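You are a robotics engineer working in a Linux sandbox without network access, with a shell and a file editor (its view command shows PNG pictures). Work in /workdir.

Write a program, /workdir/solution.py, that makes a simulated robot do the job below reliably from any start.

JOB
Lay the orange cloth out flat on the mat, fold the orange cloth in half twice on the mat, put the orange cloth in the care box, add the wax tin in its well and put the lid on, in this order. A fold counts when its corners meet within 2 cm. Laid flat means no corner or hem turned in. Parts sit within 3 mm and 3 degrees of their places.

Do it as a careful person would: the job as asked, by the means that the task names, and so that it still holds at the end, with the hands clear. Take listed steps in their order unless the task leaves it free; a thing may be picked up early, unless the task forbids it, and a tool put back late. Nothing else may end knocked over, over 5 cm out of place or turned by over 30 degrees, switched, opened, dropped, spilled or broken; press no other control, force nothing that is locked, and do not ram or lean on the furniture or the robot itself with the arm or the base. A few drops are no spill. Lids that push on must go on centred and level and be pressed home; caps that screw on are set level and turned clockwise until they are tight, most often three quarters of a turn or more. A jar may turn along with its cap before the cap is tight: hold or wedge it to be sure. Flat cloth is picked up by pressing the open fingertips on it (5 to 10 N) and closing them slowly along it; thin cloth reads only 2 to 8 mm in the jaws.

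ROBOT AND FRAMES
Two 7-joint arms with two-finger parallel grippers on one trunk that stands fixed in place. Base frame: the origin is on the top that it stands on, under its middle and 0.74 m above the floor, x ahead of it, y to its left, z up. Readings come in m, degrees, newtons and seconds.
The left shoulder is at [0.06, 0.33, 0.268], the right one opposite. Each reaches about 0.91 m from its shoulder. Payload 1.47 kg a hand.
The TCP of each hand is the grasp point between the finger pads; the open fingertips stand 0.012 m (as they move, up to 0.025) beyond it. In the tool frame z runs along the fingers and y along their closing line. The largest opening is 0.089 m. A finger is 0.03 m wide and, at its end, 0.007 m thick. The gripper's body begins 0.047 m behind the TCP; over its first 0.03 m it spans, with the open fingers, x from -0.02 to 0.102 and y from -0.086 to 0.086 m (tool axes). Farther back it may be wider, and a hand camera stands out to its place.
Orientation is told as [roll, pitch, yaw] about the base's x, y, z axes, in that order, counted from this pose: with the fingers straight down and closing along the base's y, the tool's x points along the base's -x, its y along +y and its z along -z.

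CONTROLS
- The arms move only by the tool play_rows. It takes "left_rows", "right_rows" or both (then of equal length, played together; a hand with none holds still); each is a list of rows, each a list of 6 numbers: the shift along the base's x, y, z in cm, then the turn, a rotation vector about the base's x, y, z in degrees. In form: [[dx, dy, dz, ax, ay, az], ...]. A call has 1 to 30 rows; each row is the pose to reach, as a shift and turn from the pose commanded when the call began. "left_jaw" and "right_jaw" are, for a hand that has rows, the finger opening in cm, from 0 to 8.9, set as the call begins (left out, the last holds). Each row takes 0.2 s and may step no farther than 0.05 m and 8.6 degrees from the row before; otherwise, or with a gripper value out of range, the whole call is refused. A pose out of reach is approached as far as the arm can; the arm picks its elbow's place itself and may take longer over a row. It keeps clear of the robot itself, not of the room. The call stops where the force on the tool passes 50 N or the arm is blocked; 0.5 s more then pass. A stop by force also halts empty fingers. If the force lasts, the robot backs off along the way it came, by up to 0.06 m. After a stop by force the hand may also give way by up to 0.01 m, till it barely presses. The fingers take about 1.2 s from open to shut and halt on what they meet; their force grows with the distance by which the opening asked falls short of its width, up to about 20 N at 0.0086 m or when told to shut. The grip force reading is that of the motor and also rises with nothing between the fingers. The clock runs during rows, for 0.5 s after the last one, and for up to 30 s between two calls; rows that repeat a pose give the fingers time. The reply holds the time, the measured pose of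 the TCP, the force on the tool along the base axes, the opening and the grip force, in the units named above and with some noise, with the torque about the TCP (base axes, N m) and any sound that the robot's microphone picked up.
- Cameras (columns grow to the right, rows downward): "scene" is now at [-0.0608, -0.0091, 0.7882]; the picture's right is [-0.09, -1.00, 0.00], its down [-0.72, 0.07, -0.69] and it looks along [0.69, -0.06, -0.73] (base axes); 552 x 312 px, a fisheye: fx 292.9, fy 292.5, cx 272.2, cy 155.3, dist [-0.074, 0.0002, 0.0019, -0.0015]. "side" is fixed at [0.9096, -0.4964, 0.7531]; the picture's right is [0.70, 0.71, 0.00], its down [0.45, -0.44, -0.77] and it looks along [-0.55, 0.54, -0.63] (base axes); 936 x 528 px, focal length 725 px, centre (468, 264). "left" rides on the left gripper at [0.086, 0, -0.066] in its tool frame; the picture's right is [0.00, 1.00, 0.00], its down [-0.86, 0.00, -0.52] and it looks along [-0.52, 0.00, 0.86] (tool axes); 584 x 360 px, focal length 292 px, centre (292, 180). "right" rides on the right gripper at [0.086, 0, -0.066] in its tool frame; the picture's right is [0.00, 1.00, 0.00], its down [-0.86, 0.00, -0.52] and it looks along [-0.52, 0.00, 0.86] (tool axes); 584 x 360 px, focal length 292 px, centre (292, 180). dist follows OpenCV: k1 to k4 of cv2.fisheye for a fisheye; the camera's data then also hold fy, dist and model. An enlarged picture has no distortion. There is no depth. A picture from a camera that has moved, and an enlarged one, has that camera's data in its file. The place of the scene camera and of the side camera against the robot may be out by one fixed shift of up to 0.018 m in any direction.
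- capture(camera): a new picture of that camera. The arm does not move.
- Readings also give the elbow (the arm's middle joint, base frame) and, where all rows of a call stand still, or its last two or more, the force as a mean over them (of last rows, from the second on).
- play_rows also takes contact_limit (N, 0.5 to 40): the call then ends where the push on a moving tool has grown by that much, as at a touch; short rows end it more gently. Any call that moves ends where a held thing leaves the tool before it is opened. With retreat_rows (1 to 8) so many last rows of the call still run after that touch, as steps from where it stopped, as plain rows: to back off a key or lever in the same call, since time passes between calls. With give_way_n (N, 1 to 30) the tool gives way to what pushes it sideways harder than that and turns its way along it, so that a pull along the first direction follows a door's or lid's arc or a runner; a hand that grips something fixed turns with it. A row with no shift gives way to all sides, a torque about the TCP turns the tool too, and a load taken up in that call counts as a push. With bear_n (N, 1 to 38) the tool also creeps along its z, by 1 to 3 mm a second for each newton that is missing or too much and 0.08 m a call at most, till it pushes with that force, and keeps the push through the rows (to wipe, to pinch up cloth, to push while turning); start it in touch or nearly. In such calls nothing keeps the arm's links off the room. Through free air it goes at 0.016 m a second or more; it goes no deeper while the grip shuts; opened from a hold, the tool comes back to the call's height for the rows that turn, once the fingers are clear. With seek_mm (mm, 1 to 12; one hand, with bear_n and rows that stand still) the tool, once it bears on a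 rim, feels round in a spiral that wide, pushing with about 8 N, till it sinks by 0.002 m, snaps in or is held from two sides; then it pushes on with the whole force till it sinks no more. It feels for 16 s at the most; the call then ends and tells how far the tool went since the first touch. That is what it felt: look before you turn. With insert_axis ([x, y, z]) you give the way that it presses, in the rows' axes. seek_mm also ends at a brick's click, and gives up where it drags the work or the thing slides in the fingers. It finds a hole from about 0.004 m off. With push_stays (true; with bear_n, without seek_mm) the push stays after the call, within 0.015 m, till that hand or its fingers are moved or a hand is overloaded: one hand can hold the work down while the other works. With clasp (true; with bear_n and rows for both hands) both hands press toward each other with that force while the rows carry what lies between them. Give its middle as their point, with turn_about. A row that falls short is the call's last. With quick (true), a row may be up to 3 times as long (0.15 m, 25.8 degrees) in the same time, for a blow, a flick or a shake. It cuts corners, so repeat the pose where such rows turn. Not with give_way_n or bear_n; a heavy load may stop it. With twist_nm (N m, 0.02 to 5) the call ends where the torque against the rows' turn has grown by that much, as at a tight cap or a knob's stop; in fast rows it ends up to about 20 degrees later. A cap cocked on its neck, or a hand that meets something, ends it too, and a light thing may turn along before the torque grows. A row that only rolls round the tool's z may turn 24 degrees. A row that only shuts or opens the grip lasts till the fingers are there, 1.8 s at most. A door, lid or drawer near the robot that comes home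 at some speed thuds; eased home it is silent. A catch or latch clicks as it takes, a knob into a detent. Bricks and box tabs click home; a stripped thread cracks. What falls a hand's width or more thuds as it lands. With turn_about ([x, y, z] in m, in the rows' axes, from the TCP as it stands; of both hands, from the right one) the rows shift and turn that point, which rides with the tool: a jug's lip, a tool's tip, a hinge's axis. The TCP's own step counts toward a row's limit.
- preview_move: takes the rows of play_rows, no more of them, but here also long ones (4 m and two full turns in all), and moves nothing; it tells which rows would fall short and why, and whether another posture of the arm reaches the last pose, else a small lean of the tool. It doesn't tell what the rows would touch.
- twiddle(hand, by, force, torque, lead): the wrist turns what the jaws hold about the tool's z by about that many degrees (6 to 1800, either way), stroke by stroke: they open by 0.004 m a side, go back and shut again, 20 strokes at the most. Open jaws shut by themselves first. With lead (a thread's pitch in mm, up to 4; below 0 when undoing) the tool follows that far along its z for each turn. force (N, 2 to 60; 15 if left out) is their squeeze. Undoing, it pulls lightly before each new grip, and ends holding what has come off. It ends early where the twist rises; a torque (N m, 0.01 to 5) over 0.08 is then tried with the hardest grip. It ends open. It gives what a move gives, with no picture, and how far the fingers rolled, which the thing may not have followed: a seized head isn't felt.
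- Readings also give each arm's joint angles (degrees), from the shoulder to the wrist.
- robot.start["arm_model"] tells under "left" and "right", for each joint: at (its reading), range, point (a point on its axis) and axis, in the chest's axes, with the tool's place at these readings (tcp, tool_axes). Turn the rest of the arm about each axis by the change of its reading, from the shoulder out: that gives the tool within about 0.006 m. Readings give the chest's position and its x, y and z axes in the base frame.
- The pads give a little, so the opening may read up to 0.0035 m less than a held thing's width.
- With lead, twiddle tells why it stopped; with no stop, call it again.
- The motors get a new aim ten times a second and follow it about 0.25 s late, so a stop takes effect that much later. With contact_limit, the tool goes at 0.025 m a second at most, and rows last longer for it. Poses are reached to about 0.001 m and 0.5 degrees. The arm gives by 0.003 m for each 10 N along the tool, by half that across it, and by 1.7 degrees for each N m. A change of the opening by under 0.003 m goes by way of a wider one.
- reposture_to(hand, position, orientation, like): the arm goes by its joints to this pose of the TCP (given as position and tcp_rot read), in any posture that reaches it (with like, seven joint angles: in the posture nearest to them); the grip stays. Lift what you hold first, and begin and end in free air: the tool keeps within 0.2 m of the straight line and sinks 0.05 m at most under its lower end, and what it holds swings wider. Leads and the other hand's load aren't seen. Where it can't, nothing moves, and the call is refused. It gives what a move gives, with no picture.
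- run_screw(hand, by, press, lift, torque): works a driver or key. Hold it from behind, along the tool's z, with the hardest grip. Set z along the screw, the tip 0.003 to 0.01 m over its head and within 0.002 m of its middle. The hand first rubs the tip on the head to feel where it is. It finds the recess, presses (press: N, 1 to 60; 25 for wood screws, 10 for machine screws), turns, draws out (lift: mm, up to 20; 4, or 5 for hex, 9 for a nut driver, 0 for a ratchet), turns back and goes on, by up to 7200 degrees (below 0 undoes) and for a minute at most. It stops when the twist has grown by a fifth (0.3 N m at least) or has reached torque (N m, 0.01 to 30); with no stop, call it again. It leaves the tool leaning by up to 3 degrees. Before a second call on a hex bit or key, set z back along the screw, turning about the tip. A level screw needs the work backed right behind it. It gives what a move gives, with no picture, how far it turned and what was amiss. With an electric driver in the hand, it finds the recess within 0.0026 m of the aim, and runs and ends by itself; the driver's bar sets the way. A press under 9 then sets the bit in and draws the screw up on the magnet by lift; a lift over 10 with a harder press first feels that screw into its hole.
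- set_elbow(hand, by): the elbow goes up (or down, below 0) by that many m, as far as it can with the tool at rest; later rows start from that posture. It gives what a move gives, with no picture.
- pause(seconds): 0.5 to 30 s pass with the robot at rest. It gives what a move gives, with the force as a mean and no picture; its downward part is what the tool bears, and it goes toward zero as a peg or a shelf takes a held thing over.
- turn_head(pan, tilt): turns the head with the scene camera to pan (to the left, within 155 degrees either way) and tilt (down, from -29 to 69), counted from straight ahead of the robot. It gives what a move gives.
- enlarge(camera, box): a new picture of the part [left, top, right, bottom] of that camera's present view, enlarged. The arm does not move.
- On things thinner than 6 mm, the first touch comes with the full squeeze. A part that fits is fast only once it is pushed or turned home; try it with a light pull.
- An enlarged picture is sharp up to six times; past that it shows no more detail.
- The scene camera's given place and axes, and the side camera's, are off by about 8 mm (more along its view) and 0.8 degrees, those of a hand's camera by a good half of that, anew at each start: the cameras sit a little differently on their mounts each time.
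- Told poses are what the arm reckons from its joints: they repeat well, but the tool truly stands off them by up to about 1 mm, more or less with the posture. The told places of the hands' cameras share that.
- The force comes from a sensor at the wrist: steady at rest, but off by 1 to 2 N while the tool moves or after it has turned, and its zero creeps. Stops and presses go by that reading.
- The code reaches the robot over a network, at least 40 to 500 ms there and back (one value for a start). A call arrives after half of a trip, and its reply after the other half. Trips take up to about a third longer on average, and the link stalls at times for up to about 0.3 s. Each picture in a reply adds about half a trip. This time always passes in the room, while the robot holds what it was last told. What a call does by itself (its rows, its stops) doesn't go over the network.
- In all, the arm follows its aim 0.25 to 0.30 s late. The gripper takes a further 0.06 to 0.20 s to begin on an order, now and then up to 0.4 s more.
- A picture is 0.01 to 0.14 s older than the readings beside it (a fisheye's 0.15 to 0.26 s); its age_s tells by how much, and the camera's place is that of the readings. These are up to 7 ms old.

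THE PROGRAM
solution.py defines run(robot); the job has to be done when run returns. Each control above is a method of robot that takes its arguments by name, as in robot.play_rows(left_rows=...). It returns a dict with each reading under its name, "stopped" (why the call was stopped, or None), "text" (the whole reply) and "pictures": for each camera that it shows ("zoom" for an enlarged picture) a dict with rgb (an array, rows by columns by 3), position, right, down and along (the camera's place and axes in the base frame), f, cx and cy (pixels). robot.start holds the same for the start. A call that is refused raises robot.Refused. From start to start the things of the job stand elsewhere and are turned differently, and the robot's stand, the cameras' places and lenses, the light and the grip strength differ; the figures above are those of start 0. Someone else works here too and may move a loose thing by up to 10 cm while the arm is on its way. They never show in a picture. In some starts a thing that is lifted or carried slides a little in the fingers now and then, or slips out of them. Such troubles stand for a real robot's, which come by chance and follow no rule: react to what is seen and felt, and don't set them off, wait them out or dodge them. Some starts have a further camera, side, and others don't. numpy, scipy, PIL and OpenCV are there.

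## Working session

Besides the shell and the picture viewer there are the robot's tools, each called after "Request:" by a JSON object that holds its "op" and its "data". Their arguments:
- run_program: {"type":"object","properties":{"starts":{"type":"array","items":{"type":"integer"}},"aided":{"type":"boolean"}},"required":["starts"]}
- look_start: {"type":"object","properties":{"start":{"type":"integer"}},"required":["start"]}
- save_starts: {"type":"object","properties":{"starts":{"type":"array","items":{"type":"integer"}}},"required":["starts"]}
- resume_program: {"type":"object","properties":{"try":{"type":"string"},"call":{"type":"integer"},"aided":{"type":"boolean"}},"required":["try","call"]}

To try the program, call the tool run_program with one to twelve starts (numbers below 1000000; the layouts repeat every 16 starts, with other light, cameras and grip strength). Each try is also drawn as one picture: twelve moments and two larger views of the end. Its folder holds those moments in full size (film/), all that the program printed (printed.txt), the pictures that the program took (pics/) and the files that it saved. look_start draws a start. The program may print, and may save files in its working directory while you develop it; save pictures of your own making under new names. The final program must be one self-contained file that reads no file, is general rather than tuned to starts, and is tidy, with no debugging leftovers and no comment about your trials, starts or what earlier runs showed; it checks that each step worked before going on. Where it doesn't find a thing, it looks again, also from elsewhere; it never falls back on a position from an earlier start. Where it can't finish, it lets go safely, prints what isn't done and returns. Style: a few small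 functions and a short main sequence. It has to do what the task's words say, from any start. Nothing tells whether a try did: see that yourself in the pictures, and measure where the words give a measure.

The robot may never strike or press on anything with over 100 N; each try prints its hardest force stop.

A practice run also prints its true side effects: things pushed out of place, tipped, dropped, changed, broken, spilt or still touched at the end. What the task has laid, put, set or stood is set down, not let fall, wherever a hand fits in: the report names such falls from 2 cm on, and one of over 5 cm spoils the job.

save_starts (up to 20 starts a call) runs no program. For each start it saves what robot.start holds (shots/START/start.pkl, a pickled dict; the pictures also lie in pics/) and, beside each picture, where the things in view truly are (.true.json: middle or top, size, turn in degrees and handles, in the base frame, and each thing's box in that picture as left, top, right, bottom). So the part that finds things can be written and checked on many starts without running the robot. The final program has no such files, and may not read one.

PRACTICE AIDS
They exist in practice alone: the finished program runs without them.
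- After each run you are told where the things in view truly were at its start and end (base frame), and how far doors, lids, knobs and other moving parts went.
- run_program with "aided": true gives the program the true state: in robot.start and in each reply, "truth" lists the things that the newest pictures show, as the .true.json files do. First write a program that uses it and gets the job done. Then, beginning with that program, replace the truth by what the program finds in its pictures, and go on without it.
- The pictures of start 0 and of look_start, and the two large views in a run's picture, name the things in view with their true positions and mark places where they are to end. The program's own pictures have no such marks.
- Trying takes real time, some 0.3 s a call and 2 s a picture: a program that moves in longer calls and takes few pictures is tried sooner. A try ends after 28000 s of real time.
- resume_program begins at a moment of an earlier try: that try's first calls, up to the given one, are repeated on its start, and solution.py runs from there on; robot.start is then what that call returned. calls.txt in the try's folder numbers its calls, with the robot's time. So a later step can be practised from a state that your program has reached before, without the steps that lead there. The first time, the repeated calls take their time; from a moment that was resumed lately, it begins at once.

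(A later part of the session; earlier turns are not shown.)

```bash
cd /workdir && cat fin/e_cloth.py
```

```text
# ---------------------------------------------------------------- seeing the cloth

SIDE = .295
Tip = namedtuple('Tip', 'xy angle inward')


def orange(view):
    """Which pixels show the cloth."""
    red, blue = view.tint[..., 0], view.tint[..., 1]
    strong = (red > .6) & (red - blue > 1)
    redness = view.rgb[..., 0].astype(np.float32) - view.rgb[..., 1] * np.exp(view.camera.balance(view.rgb)[0] + .15)
    level = np.percentile(redness[strong], 60) if strong.any() else 255
    return (np.clip(redness / level, 0, 1) * (red > .4) * (red - blue > .5)).astype(np.float32)


class Cloth:
    """The cloth's outline from above, in counter-clockwise steps of 2 mm."""

    def __init__(self, view, near, z=.005, half=.36):
        self.view, self.grid = view, Map(near, half, .001, z)
        mask = (self.grid.draw(view, orange(view)) > .45).astype(np.uint8)
        mask = cv2.morphologyEx(mask, cv2.MORPH_CLOSE, np.ones((7, 7), np.uint8))
        contours = cv2.findContours(mask, cv2.RETR_EXTERNAL, cv2.CHAIN_APPROX_NONE)[0]
        contour = max(contours, key=cv2.contourArea, default=np.zeros((1, 1, 2), np.int32))
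        self.share = cv2.contourArea(contour) * (self.grid.cell / SIDE) ** 2
        if self.share > .05:
            self.mask = cv2.drawContours(np.zeros_like(mask), [contour], -1, 1, -1).astype(np.float32)
            self.middle = self.grid.xy(np.argwhere(self.mask).mean(0)[::-1])
            ring = self.grid.xy(gaussian_filter1d(contour[::-1, 0].astype(float), 1.5, axis=0, mode='wrap'))
            length = np.cumsum(norm(ring - np.roll(ring, 1, 0)))
            self.outline = np.array([np.interp(np.arange(0, length[-1], .002), length, v) for v in ring.T]).T

    def covers(self, xy):
        return sample(self.mask, self.grid.pixel(xy) + .5)

    def tips(self):
        """The points of the outline that stick out."""
        def angles(steps):
            back, ahead = (np.roll(self.outline, k, 0) - self.outline for k in (steps, -steps))
            return np.degrees(np.arctan2(cross(ahead, back), (ahead * back).sum(1))) % 360

        def inward(xy):
            around = way(np.arange(0, 360, 6)).T * np.array([.02, .035, .05])[:, None, None]
            return heading((around * self.covers(xy + around)[..., None]).sum((0, 1)))
        angle = (angles(8) + angles(20)) / 2
        sharpest = (angle < 145) & (angle <= minimum_filter1d(angle, 25, mode='wrap'))
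        return [Tip(xy, degrees, inward(xy)) for xy, degrees in zip(self.outline[sharpest], angle[sharpest])]

    def quad(self):
        """The corners of four straight lines fitted to the outline."""
        corners = cv2.boxPoints(cv2.minAreaRect(self.outline.astype(np.float32)))
        for _ in range(2):
            starts, ways = corners, unit(np.roll(corners, -1, 0) - corners)
            side = abs(cross(ways, self.outline[:, None] - starts)).argmin(1)
            if np.bincount(side, minlength=4).min() < 5:
                break
            lines = np.array([cv2.fitLine(self.outline[side == k].astype(np.float32), cv2.DIST_L1, 0, 1e-4, 1e-4)[:, 0]
                              for k in range(4)])
            ways, starts, before = lines[:, :2], lines[:, 2:], np.roll(lines, 1, 0)
            corners = starts + ways * (cross(before[:, 2:] - starts, before[:, :2]) / cross(ways, before[:, :2]))[:, None]
        return corners

    def is_flat(self):
        corners = self.quad()
        gaps = norm(corners[:, None] - self.outline).min(1)
        return self.share > .97 and norm(corners - np.roll(corners, 1, 0)).min() > .965 * SIDE and gaps.max() < .008


def spot_cloth(views):
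    """Where the views show most of the cloth's colour."""
    grid = Map(*WORK_AREA, .005, .01)
    amount = cv2.GaussianBlur(sum(grid.draw(view, orange(view)) for view in views), (0, 0), 8)
    return grid.xy(np.unravel_index(amount.argmax(), amount.shape)[::-1])


def see_cloth(rig, near):
    """The cloth from straight above; the table is searched if it is not near the given place."""
    searches = wide_searches(rig)
    for _ in range(5):
        hand = 'left' if near[1] > -.04 else 'right'
        park(rig, other(hand))
        cloth = Cloth(rig.look(hand, near, .54, lean=26), near)
        if cloth.share <= .05:
            near = spot_cloth(next(searches, [cloth.view]))
        elif norm(cloth.middle - near) > .13:
            near = cloth.middle
        else:
            return cloth
    raise Trouble('the cloth was not found')


# ---------------------------------------------------------------- handling the cloth

CLOTH_TOP, TABLE_EDGE = .0045, .21
SIGNS = {'left': 1, 'right': -1}


def work_spot(mat):
    """The place on the mat, near its middle, where both hands work with ease."""
    away = mat.xy - SHOULDER['left']
    return mat.xy + np.clip(max(0, .4 - norm(away)) * unit(away), -.035, .035)


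def pitched(hand, xy, facing):
    """Tool axes that put both fingertips on the table, or None."""
    return leaned(hand, at(xy, CLOTH_TOP), hand_down(facing), facing, 32)


def touch_down(rig, grips, opening, force):
    """Presses the open fingertips on the cloth; grips gives each hand's place and tool axes."""
    def poses(gap, apart=np.zeros(2)):
        return {hand: tip_pose(at(xy + SIGNS[hand] * apart, CLOTH_TOP + gap + .015 * abs(axes[2, 0])), axes, opening)
                for hand, (xy, axes) in grips.items()}
    between = grips['left'][0] - grips['right'][0] if len(grips) > 1 else np.ones(2)
    rig.travel(poses(.09, unit(between) * np.clip(.25 - norm(between), 0, .1) / 2), opening)
    rig.move({hand: [pose] for hand, pose in poses(.04).items()}, .03)
    rig.move({hand: [pose] for hand, pose in poses(.002).items()}, .01, contact_limit=9)
    if max(rig.tip(hand)[2] for hand in grips) > .03:
        rig.shift(grips, .1 * UP)
        raise Trouble('something is in the way of the fingers')
    press(rig, grips, force)


def has_cloth(rig, hands):
    return all(.001 < rig.opening(hand) < .025 for hand in hands)


def pinch(rig, grips, opening=.06):
    """Gathers cloth between the fingers; tells whether every hand has some."""
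    touch_down(rig, grips, opening, 9)
    if rig.hold(grips, 4, jaw=0, bear_n=9):
        rig.hold(grips, 4, jaw=0)
    st(rig, 'pinch', grips)
    if has_cloth(rig, grips):
        return True
    let_go(rig, grips, opening)
    return False


class Hold:
    """One or two hands that hold the cloth and carry it as one."""

    def __init__(self, rig, hands, upright=False):
        self.rig, self.hands = rig, list(hands)
        self.middle = np.mean([rig.tip(hand)[:2] for hand in hands], 0)
        self.line = heading(rig.tip('left') - rig.tip('right'))
        self.axes = {hand: hand_down(split(rig.axes(hand))[0]) if upright else rig.axes(hand) for hand in hands}
        self.span = self.spacing()

    def spacing(self):
        return norm(self.rig.tip('left') - self.rig.tip('right')) * (len(self.hands) - 1)

    def go(self, keys, step=.035, **options):
        """Each key is a place, a height, a turn about the vertical and a further tilt as a matrix."""
        waypoints = {hand: [] for hand in self.hands}
        for (xy, z, spin, tilt), hand in product(keys, self.hands):
            tip = at(xy + SIGNS[hand] * self.span / 2 * way(self.line + spin), z)
            axes = leaned(hand, tip, tilt @ turn(np.radians(spin) * UP) @ self.axes[hand])
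            if axes is None:
                raise Trouble(f'the {hand} hand cannot reach that far with the cloth')
            waypoints[hand].append(tip_pose(tip, axes))
        return self.rig.move(waypoints, step, **options)

    def lift(self, xy, z, spin):
        self.go([(self.middle + share * (xy - self.middle), height * z, share * spin, np.eye(3))
                 for share, height in ((0, .15), (.2, .55), (.5, .85), (.75, 1), (1, 1))], .045)

    def tighten(self, xy, z, spin, most):
        """Draws the hands apart until the cloth between them is taut."""
        self.span = most
        self.go([(xy, z, spin, np.eye(3))], .005, contact_limit=1.5)
        self.span = self.spacing() - .005

    def lay(self, end, toward, spin, profile):
        """Lays the hanging cloth down; the profile gives the way left to go, the height and the roll."""
        self.go([(end - left * way(toward), z, spin, leaning(roll, toward)) for left, z, roll in profile])

    def release(self, opening, toward, reach):
        """Opens the fingers and draws them off forward, which tips the gathered edge over."""
        self.rig.hold(self.hands, 2, jaw=opening)
        self.rig.shift(self.hands, at(reach * way(toward), .012), at(reach * way(toward), .1), step=.025)


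# ---------------------------------------------------------------- laying the cloth flat

# For each kind of spread: how far before the mat's middle it ends, the stroke's length, its first and last height.
STROKES = {'diagonal': (.15, .23, .21, .014), 'side': (.16, .25, .245, .014), 'hem': (.235, .305, .27, .004)}


def pinch_place(cloth, tip, facing, deeper):
    """The place nearest to a tip where both fingertips stand on cloth; a narrow tip is taken astride."""
    feet = np.array(list(product((-.013, 0, .013), (-.035, -.03, .03, .035)))) @ np.array([way(facing), way(facing + 90)])
    places = Map(tip.xy, .056, .002, 0).points[..., :2].reshape(-1, 2)
    distance = np.where(cloth.covers(places[:, None] + feet).min(1) > .5, norm(places - tip.xy), 1)
    return deeper * way(tip.inward) + (places[distance.argmin()] if distance.min() < .056 else tip.xy + .035 * way(tip.inward))


def grip_choices(cloth, mat, hand, tip, line, deeper, spin=0):
    """Pinches at a tip that close about square to a line and allow a later turn, as (cost, place, tool axes)."""
    choices = []
    for facing in line + np.add.outer((0, 180), (-45, -30, -15, 0, 15, 30, 45)).ravel():
        xy = pinch_place(cloth, tip, facing, deeper)
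        axes, twist = pitched(hand, xy, facing), wrap(facing - bearing(hand, xy))
        later = twist + spin + wrap(bearing(hand, xy) - bearing(hand, work_spot(mat)))
        if axes is not None and max(abs(twist), abs(later)) < 145 and mat.local(xy)[1] > .03 - TABLE_EDGE:
            choices.append((3 * np.sin(np.radians(facing - line)) ** 2 + abs(axes[2, 0]), xy, axes))
    return sorted(choices, key=lambda choice: choice[0])


def pair_grips(cloth, mat, right, left, deeper):
    """The cost and the grips for two tips, with room for the hands and arms beside each other."""
    along = unit(left.xy - right.xy)
    if min(norm(np.linspace(SHOULDER[hand], near.xy, 20) - far.xy).min()
           for hand, near, far in (('left', left, right), ('right', right, left))) < .14:
        return np.inf, None

    def room(axes, inward):
        return max(.06, .12 * max(axes[:2, 0] @ inward, 0) + .086 * abs(axes[:2, 1] @ inward)) - .07 * axes[:2, 2] @ inward

    choices = [grip_choices(cloth, mat, hand, tip, heading(along), deeper, wrap(mat.yaw - heading(along)))
               for hand, tip in zip(HANDS, (left, right))]
    return min(((a[0] + b[0], {'left': a[1:], 'right': b[1:]}) for a, b in product(*choices)
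                if norm(a[1] - b[1]) > .015 + room(a[2], -along) + room(b[2], along)),
               key=lambda plan: plan[0], default=(np.inf, None))


def draw_out(rig, mat, hand, inward):
    """Drags the cloth, which leaves the hand toward inward, out over the mat; a corner ends up trailing."""
    park(rig, other(hand))
    toward = (mat.yaw + 90) / 2
    end = work_spot(mat) + .15 * way(toward)
    start = at(end - .5 * way(toward), .4)
    sides = bearing(hand, start), bearing(hand, end)
    slack = 142 - abs(sides[1] - sides[0]) / 2
    twist = np.clip(wrap(split(rig.axes(hand))[0] + toward + 180 - inward - np.mean(sides)), -slack, slack)
    rig.shift([hand], max(.01, .22 - rig.tip(hand)[2]) * UP)
    if has_cloth(rig, [hand]):
        rig.travel({hand: tip_pose(start, leaned(hand, start, hand_down(np.mean(sides) + twist)))})
        Hold(rig, [hand], upright=True).lay(end, toward, 0, ((.44, .32, 0), (.32, .23, 0), (.18, .14, 0), (.07, .065, 0), (0, .012, 0)))
    if not has_cloth(rig, [hand]):
        return 'lost', []
    let_go(rig, [hand], .04)
    return 'trail', [end]


def trail(rig, cloth, mat, handled, deeper, chance):
    """Picks the cloth up by the tip that is likeliest a corner, and drags it out."""
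    def cost(tip):
        return tip.angle / 40 - norm(tip.xy - np.mean(handled or [cloth.middle], 0)) / .05 + chance.normal(0, .3)
    for tip, hand in product(sorted(cloth.tips(), key=cost), ('right', 'left')):
        choices = grip_choices(cloth, mat, hand, tip, tip.inward, deeper)
        if choices and norm(tip.xy - SHOULDER[hand]) < .7 and abs(bearing(hand, tip.xy) + 10 * SIGNS[hand]) < 82:
            dbg(rig, cloth, {hand: choices[0][1:]}, .06, 'trail')
            park(rig, other(hand))
            return draw_out(rig, mat, hand, tip.inward) if pinch(rig, {hand: choices[0][1:]}) else ('lost', [])
    raise Trouble('the cloth is out of reach')


def spread(rig, mat, grips, kind):
    """Hangs the cloth between both hands and lays it toward the table's edge, a hem even over that edge."""
    if not pinch(rig, grips):
        return 'lost', []
    hold, toward = Hold(rig, HANDS, upright=True), mat.yaw - 90
    lane = mat.local(work_spot(mat))[0] * (1 if kind == 'hem' else 2)
    top, spin = mat.point([lane, STROKES[kind][1] - STROKES[kind][0]]), wrap(mat.yaw - hold.line)
    hold.span -= .004
    hold.lift(top, .31, spin); span0 = hold.span
    if has_cloth(rig, HANDS):
        hold.tighten(top, .31, spin, .37); log('   span %.3f %.3f' % (span0, hold.span)); st(rig, 'taut')
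    holding = [hand for hand in HANDS if has_cloth(rig, [hand])]
    if len(holding) < 2:
        return draw_out(rig, mat, holding[0], mat.yaw + 90 + 90 * SIGNS[holding[0]]) if holding else ('lost', [])
    if kind == 'hem' and not .21 < hold.span < .29:
        kind = 'side'
    reach, length, high, low = STROKES[kind]
    hold.lay(mat.point([lane, -reach]), toward, spin, [(share * length, max(low, height * high), 0) for share, height in
                                                       ((1, 1), (.8, .83), (.5, .55), (.25, .28), (.07, .1), (0, 0))])
    handled = [rig.tip(hand)[:2] for hand in HANDS]
    if kind == 'hem':
        hold.release(.03, toward, .045)
    else:
        let_go(rig, HANDS, .045)
    return kind, handled


def pair_plans(cloth, mat, last, handled, deeper, chance):
    """Ways to take the cloth by two tips that may be corners, as (cost, grips, kind of spread)."""
    for right, left in permutations(cloth.tips(), 2):
        along, angles = left.xy - right.xy, np.array([right.angle, left.angle])
        length, offsets = norm(along), cross(unit(along), cloth.outline - right.xy)
        stale = np.array([any(norm(tip.xy - place) < .1 for place in handled) for tip in (right, left)])
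        doubt = (np.maximum(angles - 108, 0) / (20 + 30 * stale)).sum() + (0, .5, 2)[stale.sum()] + chance.normal(0, .15)
        cost = doubt + max(.27 - length, 2 * (length - .31), 0) / .05 + min(offsets.max(), -offsets.min()) / .03
        kind = 'hem' if cloth.share > .6 and offsets.mean() < 0 else 'side'
        if last == 'trail':
            cost, kind = min((cost + 1, kind), (doubt + max(.34 - length, 0) / .035, 'diagonal'))
        if length > .17 and cost < 3 and abs(wrap(heading(along) - (mat.yaw + 90) / 2)) < 88:
            strain, grips = pair_grips(cloth, mat, right, left, deeper)
            yield cost + strain / 2 + abs(wrap(heading(along) - mat.yaw)) / 120, grips, kind


def draw_in(rig, cloth, mat):
    """Slides a cloth whose far hem hangs over the table's edge on to the mat, if the rest of it is flat."""
    corners = cloth.quad()
    right, left = sorted(corners[np.argsort(mat.local(corners)[:, 1])[2:]], key=lambda corner: mat.local(corner)[0])
    gaps = norm(np.array([right, left])[:, None] - cloth.outline).min(1)
    if norm(left - right) < .965 * SIDE or gaps.max() > .009 or cloth.share < .6:
        return False
    along, front = unit(left - right), way(mat.yaw - 90)
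    slide = mat.xy + .8 * (work_spot(mat) - mat.xy) - SIDE / 2 * front - (left + right) / 2
    places = {'left': left - .055 * along + .035 * front, 'right': right + .055 * along + .035 * front}
    grips = {hand: (xy, leaned(hand, at(xy + slide - .03 * front, 0), hand_down(mat.yaw - 90), mat.yaw - 90))
             for hand, xy in places.items()}
    dbg(rig, cloth, grips, .07, 'draw')
    touch_down(rig, grips, .07, 7)
    rig.command({hand: [[*100 * share * slide, 0, 0, 0, 0] for share in np.arange(1, 16) / 15] for hand in HANDS}, bear_n=7); st(rig, 'drawn')
    rig.shift(HANDS, .1 * UP)
    return True


def lay_flat(rig, mat, near, chance):
    """Works on the cloth until it lies flat on the mat."""
    last, handled, misses = '', [], 0
    for _ in range(MOVES):
        cloth = see_cloth(rig, near)
        if cloth.is_flat() and abs(mat.local(cloth.outline)).max() < mat.half[0] + .003:
            dbg(rig, cloth, {}, 0, 'FLAT')
            return cloth
        near, deeper = work_spot(mat), .01 * (misses % 3)
        if (last == 'hem' or last != 'draw' and cloth.is_flat()) and draw_in(rig, cloth, mat):
            last, handled = 'draw', []
            continue
        cost, *plan = min(pair_plans(cloth, mat, last, handled, deeper, chance), key=lambda plan: plan[0], default=[np.inf])
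        if cost < {'trail': 1.8, 'diagonal': 3.2}.get(last, 2.6) and norm(cloth.middle - near) < .2:
            dbg(rig, cloth, plan[0], .06, '%s %.1f' % (plan[1], cost))
            move = spread(rig, mat, *plan)
        else:
            move = trail(rig, cloth, mat, handled, deeper, chance)
        last, handled, misses = (last, handled, misses + 1) if move[0] == 'lost' else (*move, 0)
    raise Trouble('the cloth did not come to lie flat')
```

```bash
cd /workdir && cat fin/e_fold.py fin/z_debug.py src/h1.py mkh.sh mk.sh mkres.py
```

```text
# ---------------------------------------------------------------- folding and packing the cloth

BAY, BOX_FLOOR = np.array([0, -.029]), .005
P = dict(off1=.0095, in1=.016, near_in=.015, near_pitch=22, far_in=.02, far_pitch=0, off2=.002, grip_in=.035)


def middles(cloth, line):
    """The middles of the two opposite sides that follow each other along a heading."""
    corners = cloth.quad()
    halves = (corners + np.roll(corners, 1, 0)) / 2
    ahead = np.argmax((halves - np.roll(halves, 2, 0)) @ way(line))
    return halves[ahead - 2], halves[ahead]


def fold(rig, grips, end, toward):
    """Lifts the cloth by its middle line, so that the halves hang together, and lays it down toward a heading."""
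    if not pinch(rig, grips):
        return False
    hold = Hold(rig, HANDS)
    spin = wrap(toward + 90 - hold.line + 90) % 180 - 90
    hold.go([(hold.middle, .06, 0, np.eye(3)), (hold.middle, .16, 0, np.eye(3)),
             (end - .2 * way(toward), .17, spin, np.eye(3))], .03); st(rig, 'hang'); toward and (gaps(rig, 'hang'), peek(rig, at(end - .2 * way(toward), .09)))
    hold.lay(end, toward, spin, ((.195, .135, -5), (.13, .1, -15), (.06, .05, -25), (0, .016, -30))); toward and gaps(rig, 'down')
    hold.release(.02, toward, .035)
    return True


def folding_spot(mat, box):
    """Where on the mat the half-folded cloth lies well for both hands, away from the box."""
    room = mat.half - .005 - abs(mat.axes()) @ [.08, .15]
    return mat.point(np.clip([-mat.local(box.xy)[0], mat.local([.37, .12])[1]], -room, room))


def fold_once(rig, cloth, mat, spot):
    """The first fold; the lower half is left a little longer, so that a fingertip can get at both layers."""
    right, left = middles(cloth, mat.yaw)
    line = heading(left - right)
    places = {'left': left - P['in1'] * way(line), 'right': right + P['in1'] * way(line)}
    grips = {hand: (xy + P['off1'] * way(line + 90), pitched(hand, xy, line)) for hand, xy in places.items()}
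    dbg(rig, cloth, grips, .06, 'fold 1')
    return fold(rig, grips, spot + [.06, 0], 0)


def fold_again(rig, cloth, spot):
    """The second fold; the hands lean apart to leave each other room."""
    near, far = middles(cloth, 0)
    line = heading(far - near)
    aside = P['off2'] * way(line - 90)
    grips = {'left': (far - P['far_in'] * way(line) + aside, hand_down(line, -P['far_pitch'])),
             'right': (near + P['near_in'] * way(line) + aside, hand_down(line + 180, -P['near_pitch']))}
    dbg(rig, cloth, grips, .06, 'fold 2', .17)
    return fold(rig, grips, spot + [0, .035], 90)


def pack(rig, cloth, box):
    """Takes the folded cloth by the corner where both folds meet and lays it along the bay's diagonal."""
    corners = cloth.quad()
    corner = corners[np.argmax(corners.sum(1))]
    outward = heading(corner - cloth.middle)
    xy = corner - P['grip_in'] * way(outward)
    bay = box.point(BAY)
    toward = min(box.yaw + np.array([45, 135, 225, 315]),
                 key=lambda side: max(norm(bay + reach * way(side) - SHOULDER['left']) for reach in (-.1, .07)) + abs(wrap(side - 60)) / 500)
    grips = {'left': (xy, pitched('left', xy, outward))}
    dbg(rig, cloth, grips, .07, 'pack %d' % toward, .17)
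    park(rig, 'right')
    if not pinch(rig, grips, .07):
        return False
    hold = Hold(rig, ['left'], upright=True)
    spin = wrap(toward - outward)
    hold.go([(xy - .02 * way(outward), .05, 0, np.eye(3)), (xy - .1 * way(outward), .14, 0, np.eye(3)),
             (xy - .13 * way(outward), .27, 0, np.eye(3)), (bay - .11 * way(toward), .27, spin, np.eye(3))], .03); st(rig, 'hang'); gaps(rig, 'hang'); peek(rig, at(bay - .11 * way(toward), .15))
    hold.lay(bay + .075 * way(toward), toward, spin, ((.185, .2, 0), (.15, .16, -5), (.1, .11, -10), (.05, .06, -15), (0, .02, -15))); gaps(rig, 'down')
    let_go(rig, ['left'], .03)
    return True



# ======== debug wrapper (not part of the final program)
import pickle
np.set_printoptions(precision=4, suppress=True, linewidth=160)
_log=open('log.txt','w'); _tr=open('trace.txt','w'); _print=print
def log(*a): _print(*a,file=_log,flush=True)
class Spy:
    def __init__(s,robot): s.r=robot; s.start=robot.start; s.Refused=robot.Refused; s.truth={}; s.take(robot.start); s.n=0; s.clock=0
    def take(s,r):
        for t in r.get('truth') or []: s.truth[t['name']+('' if 'centre' in t else '_top')]=t
    def __getattr__(s,name):
        f=getattr(s.r,name)
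        def g(**k):
            r=f(**k); s.n+=1; s.take(r)
            if 'left_position' in r and name not in('capture','enlarge','preview_move'):
                s.clock=r['clock']; _tr.write('%.1f '%r['clock']+' | '.join('%s %s F%s o%s q%s'%tuple(r[h+k] for k in ('_position','_tcp_rot','_contact_force','_opening','_joint angles')) for h in HANDS)+' #%d\n'%s.n); _tr.flush()
            if r.get('stopped'): log('   STOP #%d'%s.n,r['clock'],r['stopped'][:130])
            return r
        return g
def sidezoom(rig,p,half=.07,cam='side'):
    if 'side' not in rig.robot.start['pictures'] and not hasattr(rig,'sp'):
        try: rig.sp=rig.robot.capture(camera='side')['pictures']['side']
        except Exception: return
    sp=rig.sp if hasattr(rig,'sp') else rig.robot.start['pictures']['side']
    d=np.array(p,float)-sp['position']; z=d@sp['along']; c=np.array([d@sp['right'],d@sp['down']])*sp['f']/z+[sp['cx'],sp['cy']]; k=half*sp['f']/z
    try: rig.robot.enlarge(camera='side',box=[int(v) for v in (max(0,c[0]-k*1.77),max(0,c[1]-k),min(935,c[0]+k*1.77),min(527,c[1]+k))])
    except Exception as e: log('zoom refused')
def st(rig,tag,hs=HANDS): log('  ',tag,*['%s F%s o=%.4f'%(rig.tip(h),rig.state[h+'_contact_force'],rig.opening(h)) for h in hs],'t',rig.state['clock'],'#',rig.robot.n)
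def true_pose(rig,thing):
    t=rig.robot.truth[{'mat':'mat_top','lid':'box lid'}.get(thing.name,thing.name)]; return np.r_[t.get('centre',t.get('top'))[:2],t['yaw']]
_N=[0]
def own(rig,tag=''):
    t=rig.robot.truth.get('orange cloth')
    if not t: return None
    c=np.array(t['own_corners']); log('   own',tag,t['own_corners'],t['lies_open'],t['top_z']); return c
def dbg(rig,cloth,grips,w,txt,half=.27):
    g=Map(cloth.middle,half,.001,.005); im=np.ascontiguousarray(g.draw(cloth.view,cloth.view.rgb)[::-1,::-1].transpose(1,0,2))
    I=lambda p:tuple((g.size-1-g.pixel(p)[::-1]).round().astype(int).tolist())
    for t,a,_ in cloth.tips(): cv2.putText(im,'%d'%a,I(t),0,.6,(255,255,255),2)
    log('#%d call %d t %.0f'%(_N[0],rig.robot.n,rig.state['clock']),txt,'share %.3f'%cloth.share); c=own(rig)
    if cloth.share>.6: q=cloth.quad(); log('   quad',norm(q-np.roll(q,1,0)),norm(q[:,None]-cloth.outline).min(1))
    if c is not None:
        for k,p in enumerate(c): cv2.circle(im,I(p),6,(0,255,255),2)
    for h,(p,R) in grips.items():
        x,y=unit(R[:2,0]),unit(R[:2,1])
        for sg in (-1,1): cv2.line(im,I(p+sg*y*(w/2+.0035)-x*.015),I(p+sg*y*(w/2+.0035)+x*.015),(255,0,255) if h=='left' else (60,120,255),6)
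    cv2.putText(im,txt,(5,g.size-10),0,1.3,(255,255,0),3)
    cv2.imwrite('dbg_%02d.png'%_N[0],im[...,::-1]); _N[0]+=1
def quick(robot):
    rig=Rig(Spy(robot)); mat,box,lid,tin=make_things()
    views=survey(rig,mat,[box,lid,tin]); log('mat',mat.pose.tolist(),rig.cameras['left'].mount.tolist(),rig.cameras['left'].greens[0].tolist(),'box',box.pose.tolist(),'lid',lid.pose.tolist(),'tin',tin.pose.tolist())
    return rig,mat,box,lid,tin,views
def gaps(rig,tag):
    rig.view('left'); t=rig.robot.truth.get('orange cloth')
    c=np.array(t['own_corners']); d=norm(c[:,None]-c)
    log('   gaps',tag,(c*1000).round().astype(int).tolist(),(d[np.triu_indices(4,1)]*1000).round().astype(int).tolist(),t['lies_open'],t['top_z'])
def peek(rig,p,half=.12):
    if PEEK: sidezoom(rig,p,half)
PEEK=True
def resumed(robot,matpose,mount=None,green=None,boxpose=None):
    rig=Rig(Spy(robot)); mat,box,lid,tin=make_things(); mat.pose=np.array(matpose,float)
    if mount: rig.cameras['left'].mount=np.array(mount)
    if green: rig.cameras['left'].greens=[np.array(green)]*5
    if boxpose: box.pose=np.array(boxpose,float)
    rig.hold(HANDS,1)
    return rig,mat,box,lid,tin
MOVES=10
def run(robot):
    rig,mat,box,lid,tin=resumed(robot,*ARGS[min(ARGS,key=lambda t:abs(t-robot.start['clock']))])
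    spot=folding_spot(mat,box)
    cloth=see_cloth(rig,work_spot(mat))
    fold_once(rig,cloth,mat,spot)
    cloth=see_cloth(rig,spot); gaps(rig,'HALF')
    fold_again(rig,cloth,spot)
    cloth=see_cloth(rig,spot); gaps(rig,'QUARTER')
    dbg(rig,cloth,{},0,'Q',.17)
./mk.sh fin/a_head.py fin/b_vision.py fin/c_motion.py fin/d_find.py fin/e_cloth.py fin/e_fold.py fin/z_debug.py src/args.py "$@"
#!/bin/bash
cd /workdir; cat "$@" > solution.py; python3 -m py_compile solution.py; python3 undef.py; date +%T
import re,glob,os
out={}
for f in sorted(glob.glob('/workdir/runs/*/log.txt')):
    s=open(f).read(); m=re.search(r'^mat (\[.*?\]) (\[.*?\]) (\[.*?\])',s,re.M)
    if not m: continue
    a=[[float(x) for x in re.findall(r'-?\d[\d.e-]*',g)] for g in m.groups()]
    import math
    c,si=math.cos(math.radians(a[0][2])),math.sin(math.radians(a[0][2]))
    a.append([a[0][0]+.325*c+.039*si,a[0][1]+.325*si-.039*c,a[0][2]])
    d=os.path.dirname(f)
    calls={int(l.split()[0]):float(l.split()[1]) for l in open(d+'/calls.txt') if re.match(r'\d+ [\d.]+ s',l)}
    for k in re.findall(r'call (\d+) t \d+ FLAT',s):
        out[calls[int(k)]]=[[round(x,5) for x in v] for v in a]; print(os.path.basename(d),k,calls[int(k)],a[0])
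open('/workdir/src/args.py','w').write('ARGS=%r\n'%out)
```

```bash
cd /workdir && cat fin/b_vision.py fin/d_find.py
```

```text
# ---------------------------------------------------------------- pictures

# Colours as log(red/green), log(blue/green) against the table's own colour: middle and spread.
TINTS = {'table': ((0., 0.), (.11, .15)), 'mat': ((.15, .38), (.12, .15)),
         'wood': ((.35, .08), (.13, .2)), 'brass': ((.47, -.9), (.2, .55))}


def chroma(rgb):
    smooth = cv2.GaussianBlur(rgb.astype(np.float32), (0, 0), .8) + 2
    return np.log(smooth[..., [0, 2]] / smooth[..., [1]])


def sample(image, uv):
    uv = np.asarray(uv, np.float32) - .5
    return cv2.remap(image, uv[..., 0], uv[..., 1], cv2.INTER_LINEAR)


class Camera:
    """What is learnt about a hand camera: the error of its mount and its colour cast."""

    def __init__(self):
        self.mount = np.zeros(6)
        self.greens = []

    def balance(self, rgb):
        tint = chroma(rgb).reshape(-1, 2)
        green = tint[(tint < -.12).all(1)]
        if len(green) > .1 * len(tint) and len(self.greens) < 5:
            self.greens.append(np.median(green, 0))
        return np.median(self.greens, 0) if self.greens else np.array([-.3, -.23])


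class View:
    """One picture of a hand camera."""

    def __init__(self, picture, camera):
        self.rgb, self.camera = picture['rgb'], camera
        self.focal, self.middle = picture['f'], np.array([picture['cx'], picture['cy']])
        self.told_place = np.array(picture['position'])
        self.told_axes = np.array([picture[k] for k in ('right', 'down', 'along')])
        self.tint = chroma(self.rgb) - camera.balance(self.rgb).astype(np.float32)
        rows, columns = np.indices(self.rgb.shape[:2])
        across, down = (columns - self.middle[0]) / self.focal, (rows - self.middle[1]) / self.focal
        self.clear = ((down < .15) | (abs(across) < .33)).astype(np.float32)

    def place(self):
        return self.told_place + self.camera.mount[3:] @ self.told_axes

    def axes(self):
        return turn(self.camera.mount[:3]) @ self.told_axes

    def project(self, points):
        local = (points - self.place()) @ self.axes().T
        return self.middle + self.focal * local[..., :2] / np.maximum(local[..., 2:], 1e-3)

    def like(self, colour):
        """How much each pixel looks like that colour, from 0 to 1."""
        middle, spread = TINTS[colour]
        return np.exp(-(((self.tint - middle) / spread) ** 2).sum(-1) ** 2).astype(np.float32)


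class Map:
    """A square grid on a level plane; columns run along x, rows along y."""

    def __init__(self, middle, half, cell, z):
        self.origin, self.cell = np.asarray(middle, float) - half, cell
        self.size = int(2 * half / cell)
        self.points = at(self.xy(np.dstack(np.indices((self.size, self.size))[::-1])), z)

    def xy(self, pixel):
        return self.origin + np.asarray(pixel) * self.cell

    def pixel(self, xy):
        return (np.asarray(xy)[..., :2] - self.origin) / self.cell

    def draw(self, view, image):
        return sample(image, view.project(self.points))

    def blend(self, views, colour, unseen):
        total, weight = .01 * unseen, .01
        for view in views:
            steep = ((view.place()[2] / norm(self.points - view.place())) ** 8).astype(np.float32)
            seen = self.draw(view, view.clear) * steep
            total, weight = total + seen * self.draw(view, view.like(colour)), weight + seen
        return total / weight


class Thing:
    """A rigid thing with an upright outline, at x, y and a turn in degrees."""

    def __init__(self, name, colour, size, foot, top, pattern, round=False):
        self.name, self.colour, self.foot, self.top = name, colour, foot, top
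        self.half, self.pattern, self.round = np.array(size) / 2, pattern, round
        self.pose = np.zeros(3)

    @property
    def xy(self):
        return self.pose[:2].copy()

    @property
    def yaw(self):
        return self.pose[2]

    def axes(self):
        return np.array([way(self.yaw), way(self.yaw + 90)])

    def point(self, local):
        return self.xy + np.asarray(local) @ self.axes()

    def local(self, xy):
        return (np.asarray(xy)[..., :2] - self.xy) @ self.axes().T

    def outline(self):
        """Points round the outline and their outward directions, in the thing's own axes."""
        if self.round:
            outward = way(np.arange(0, 360, 6)).T
            return outward * self.half, outward
        outward = np.repeat(way(np.arange(0, 360, 90)).T, 20, 0)
        along = np.tile(np.linspace(-.92, .92, 20), 4)[:, None] * outward[:, ::-1]
        return (outward + along) * self.half, outward


def locate(thing, views, middle, half, avoid=()):
    """Sets the thing roughly where its pattern of colours fits best; returns the fit, up to 1."""
    grid = Map(middle, half, .005, thing.top)
    layers = {part[0]: grid.blend(views, part[0], .3) for part in thing.pattern}
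    free = np.ones((grid.size, grid.size), bool)
    for other, distance in avoid:
        free &= norm(grid.points[..., :2] - other) > distance
    reach = int((norm(thing.half) + .03) / grid.cell)
    offsets = (np.dstack(np.indices((2 * reach + 1,) * 2)[::-1]) - reach) * grid.cell
    best = -1
    for yaw in [0] if thing.round else range(0, 360, 3):
        local, score = offsets @ np.array([way(yaw), way(yaw + 90)]).T, free
        for colour, wanted, inside in thing.pattern:
            kernel = inside(local[..., 0], local[..., 1]).astype(np.float32)
            share = cv2.filter2D(layers[colour], -1, kernel / kernel.sum(), borderType=cv2.BORDER_CONSTANT)
            score = score * (share if wanted else 1 - share)
        if score.max() > best:
            best = score.max()
            thing.pose = np.r_[grid.xy(np.unravel_index(score.argmax(), score.shape)[::-1]), yaw]
    return max(best, 0) ** (1 / len(thing.pattern))


def edges(thing, view, reach):
    """Finds the thing's silhouette within reach pixels of where it is expected."""
    local, outward = thing.outline()
    outward, xy = outward @ thing.axes(), thing.point(local)
    z = np.where(((view.place()[:2] - xy) * outward).sum(1) > 0, thing.foot, thing.top)
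    uv = view.project(at(xy, z))
    along = unit(view.project(at(xy + .001 * outward[:, ::-1] * [-1, 1], z)) - uv + 1e-9)
    normal = along[:, ::-1] * [-1, 1]
    steps = np.arange(-reach - 2.5, reach + 2.6, .5)
    lines = uv[:, None] + steps[:, None] * normal[:, None]
    colour, like = sample(view.rgb.astype(np.float32), lines), sample(view.like(thing.colour), lines)
    change = norm(colour[:, 7:-3] - colour[:, 3:-7])
    score = change * np.clip(like[:, :-10] - like[:, 10:], 0, 1)
    peak = abs(steps[5:-5] - steps[5:-5][score.argmax(1)][:, None]) <= 1.5
    weight = peak * change ** 4 + 1e-9
    found = uv + normal * ((weight * steps[5:-5]).sum(1) / weight.sum(1))[:, None]
    good = (score.max(1) > 8) & (sample(view.clear, lines).min(1) > .9)
    return local[good], z[good], found[good], normal[good]


def refine(things, views, calibrate=False):
    """Fits the things, and on request the camera's mount, to the edges seen; returns the share that fits."""
    camera = views[0].camera
    for reach in (12, 6, 3, 2):
        hits = [(thing, view, *edges(thing, view, reach)) for thing in things for view in views]
        start = np.concatenate([thing.pose for thing in things] + [camera.mount] * calibrate)
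        scale = np.r_[[.01, .01, 3.] * len(things), [.008] * 6 * calibrate]

        def misses(step):
            values = start + step * scale
            for k, thing in enumerate(things):
                thing.pose = values[3 * k:3 * k + 3]
            if calibrate:
                camera.mount = values[-6:]
            return np.concatenate([((view.project(at(thing.point(local), z)) - found) * normal).sum(1)
                                   for thing, view, local, z, found, normal in hits] + [.3 * step])

        fit = least_squares(misses, np.zeros(len(start)), loss='cauchy', f_scale=reach / 5)
        left = misses(fit.x)[:-len(start)]
    return (abs(left) < 1).sum() / sum(len(thing.outline()[0]) for thing in things)


def patch(x0, x1, y0, y1):
    return lambda x, y: (x > x0) & (x < x1) & (y > y0) & (y < y1)


def band(half_x, half_y, width):
    return lambda x, y: abs(np.maximum(abs(x) - half_x, abs(y) - half_y) - width / 2) < width / 2


def make_things():
    mat = Thing('mat', 'mat', (.39, .39), 0, .003, [
        ('mat', True, patch(-.19, .19, -.19, .19)),
        ('table', True, band(.195, .195, .015)), ('table', False, band(.17, .17, .02))])
    box = Thing('care box', 'wood', (.211, .262), 0, .056, [
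        ('wood', True, band(.095, .121, .01)), ('wood', True, patch(-.105, .105, .121, .131)),
        ('mat', False, patch(-.1, .1, -.125, .06)), ('wood', False, patch(-.085, .055, .075, .115)),
        ('table', False, patch(-.1, .1, -.125, .06)), ('table', False, patch(-.095, .095, .07, .13)),
        ('wood', False, band(.11, .135, .02))])
    lid = Thing('lid', 'wood', (.211, .262), .005, .013, [
        ('wood', True, patch(-.085, .085, -.11, .11)), ('wood', True, band(.085, .11, .02)),
        ('wood', False, band(.107, .133, .015))])
    tin = Thing('wax tin', 'brass', (.046, .046), 0, .032, [
        ('brass', True, lambda x, y: np.hypot(x, y) < .021),
        ('brass', False, lambda x, y: abs(np.hypot(x, y) - .04) < .008)], round=True)
    return mat, box, lid, tin


# ---------------------------------------------------------------- finding things

PARKED = {'left': (np.array([.33, .45, .3]), hand_down(20)), 'right': (np.array([.3, -.45, .3]), hand_down(-20))}
WORK_AREA = np.array([.35, .15]), .7


def other(hand):
    return HANDS[hand == 'left']


def park(rig, hand):
    if norm(rig.position(hand) - PARKED[hand][0]) > .02:
        rig.travel({hand: PARKED[hand]})


def sweep(rig, hand, sides=(80, 15, -45), radius=.35):
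    """Views of the table from high above, round the hand's shoulder."""
    park(rig, other(hand))
    sign = 1 if hand == 'left' else -1
    return [rig.look(hand, SHOULDER[hand] + radius * way(sign * side), .55) for side in sides]


def wide_searches(rig):
    """Ever more views of the table, for as long as the caller asks for them."""
    views = []
    for hand, sides, radius in (('left', (80, 15, -45), .35), ('right', (20, -35), .3), ('left', (-30, 10, 50), .5)):
        views += sweep(rig, hand, sides, radius)
        yield views


def face_front(mat, views):
    """Turns the mat's frame so that its -y side is the one at the table's edge."""
    grid = Map(mat.xy, .5, .01, 0)
    table, local = grid.blend(views, 'table', 0), mat.local(grid.points)
    beyond = [table[local @ way(side - 90) > .23].mean() + (way(mat.yaw + side - 90)[0] < 0) for side in (0, 90, 180, 270)]
    mat.pose[2] = wrap(mat.yaw + 90 * np.argmin(beyond))


def survey(rig, mat, loose):
    """Finds the mat, calibrates the left camera on it, and notes roughly where the loose things are."""
    for views in wide_searches(rig):
        if locate(mat, views, *WORK_AREA) > .65:
            break
    else:
        raise Trouble('the mat was not found')
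    park(rig, 'right')
    spot = SHOULDER['left'] + max(.33, norm(mat.xy - SHOULDER['left'])) * unit(mat.xy - SHOULDER['left'])
    views = views + [rig.look('left', spot, .5, -65), rig.look('left', spot, .45, 65)]
    refine([mat], [view for view in views if view.camera is rig.cameras['left']], calibrate=True)
    face_front(mat, views)
    for thing in loose:
        locate(thing, views, *WORK_AREA)
    return views


def sight(thing, view, near):
    """Fits the thing to one view, about a place where it is expected; tells whether it is there."""
    return locate(thing, [view], near, .17 + norm(thing.half)) > .65 and refine([thing], [view]) > .5


def find(rig, thing, height, hand='left'):
    """Measures the thing from straight above, searching the table if it is not where it was last seen."""
    searches = wide_searches(rig)
    for _ in range(6):
        expected = thing.xy
        park(rig, other(hand))
        view = rig.look(hand, expected, height)
        if not sight(thing, view, expected):
            if locate(thing, next(searches, [view]), *WORK_AREA) < .5:
                thing.pose[:2] = expected
        elif norm(thing.xy - expected) < .04:
            return view
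    raise Trouble(f'the {thing.name} was not found')
```

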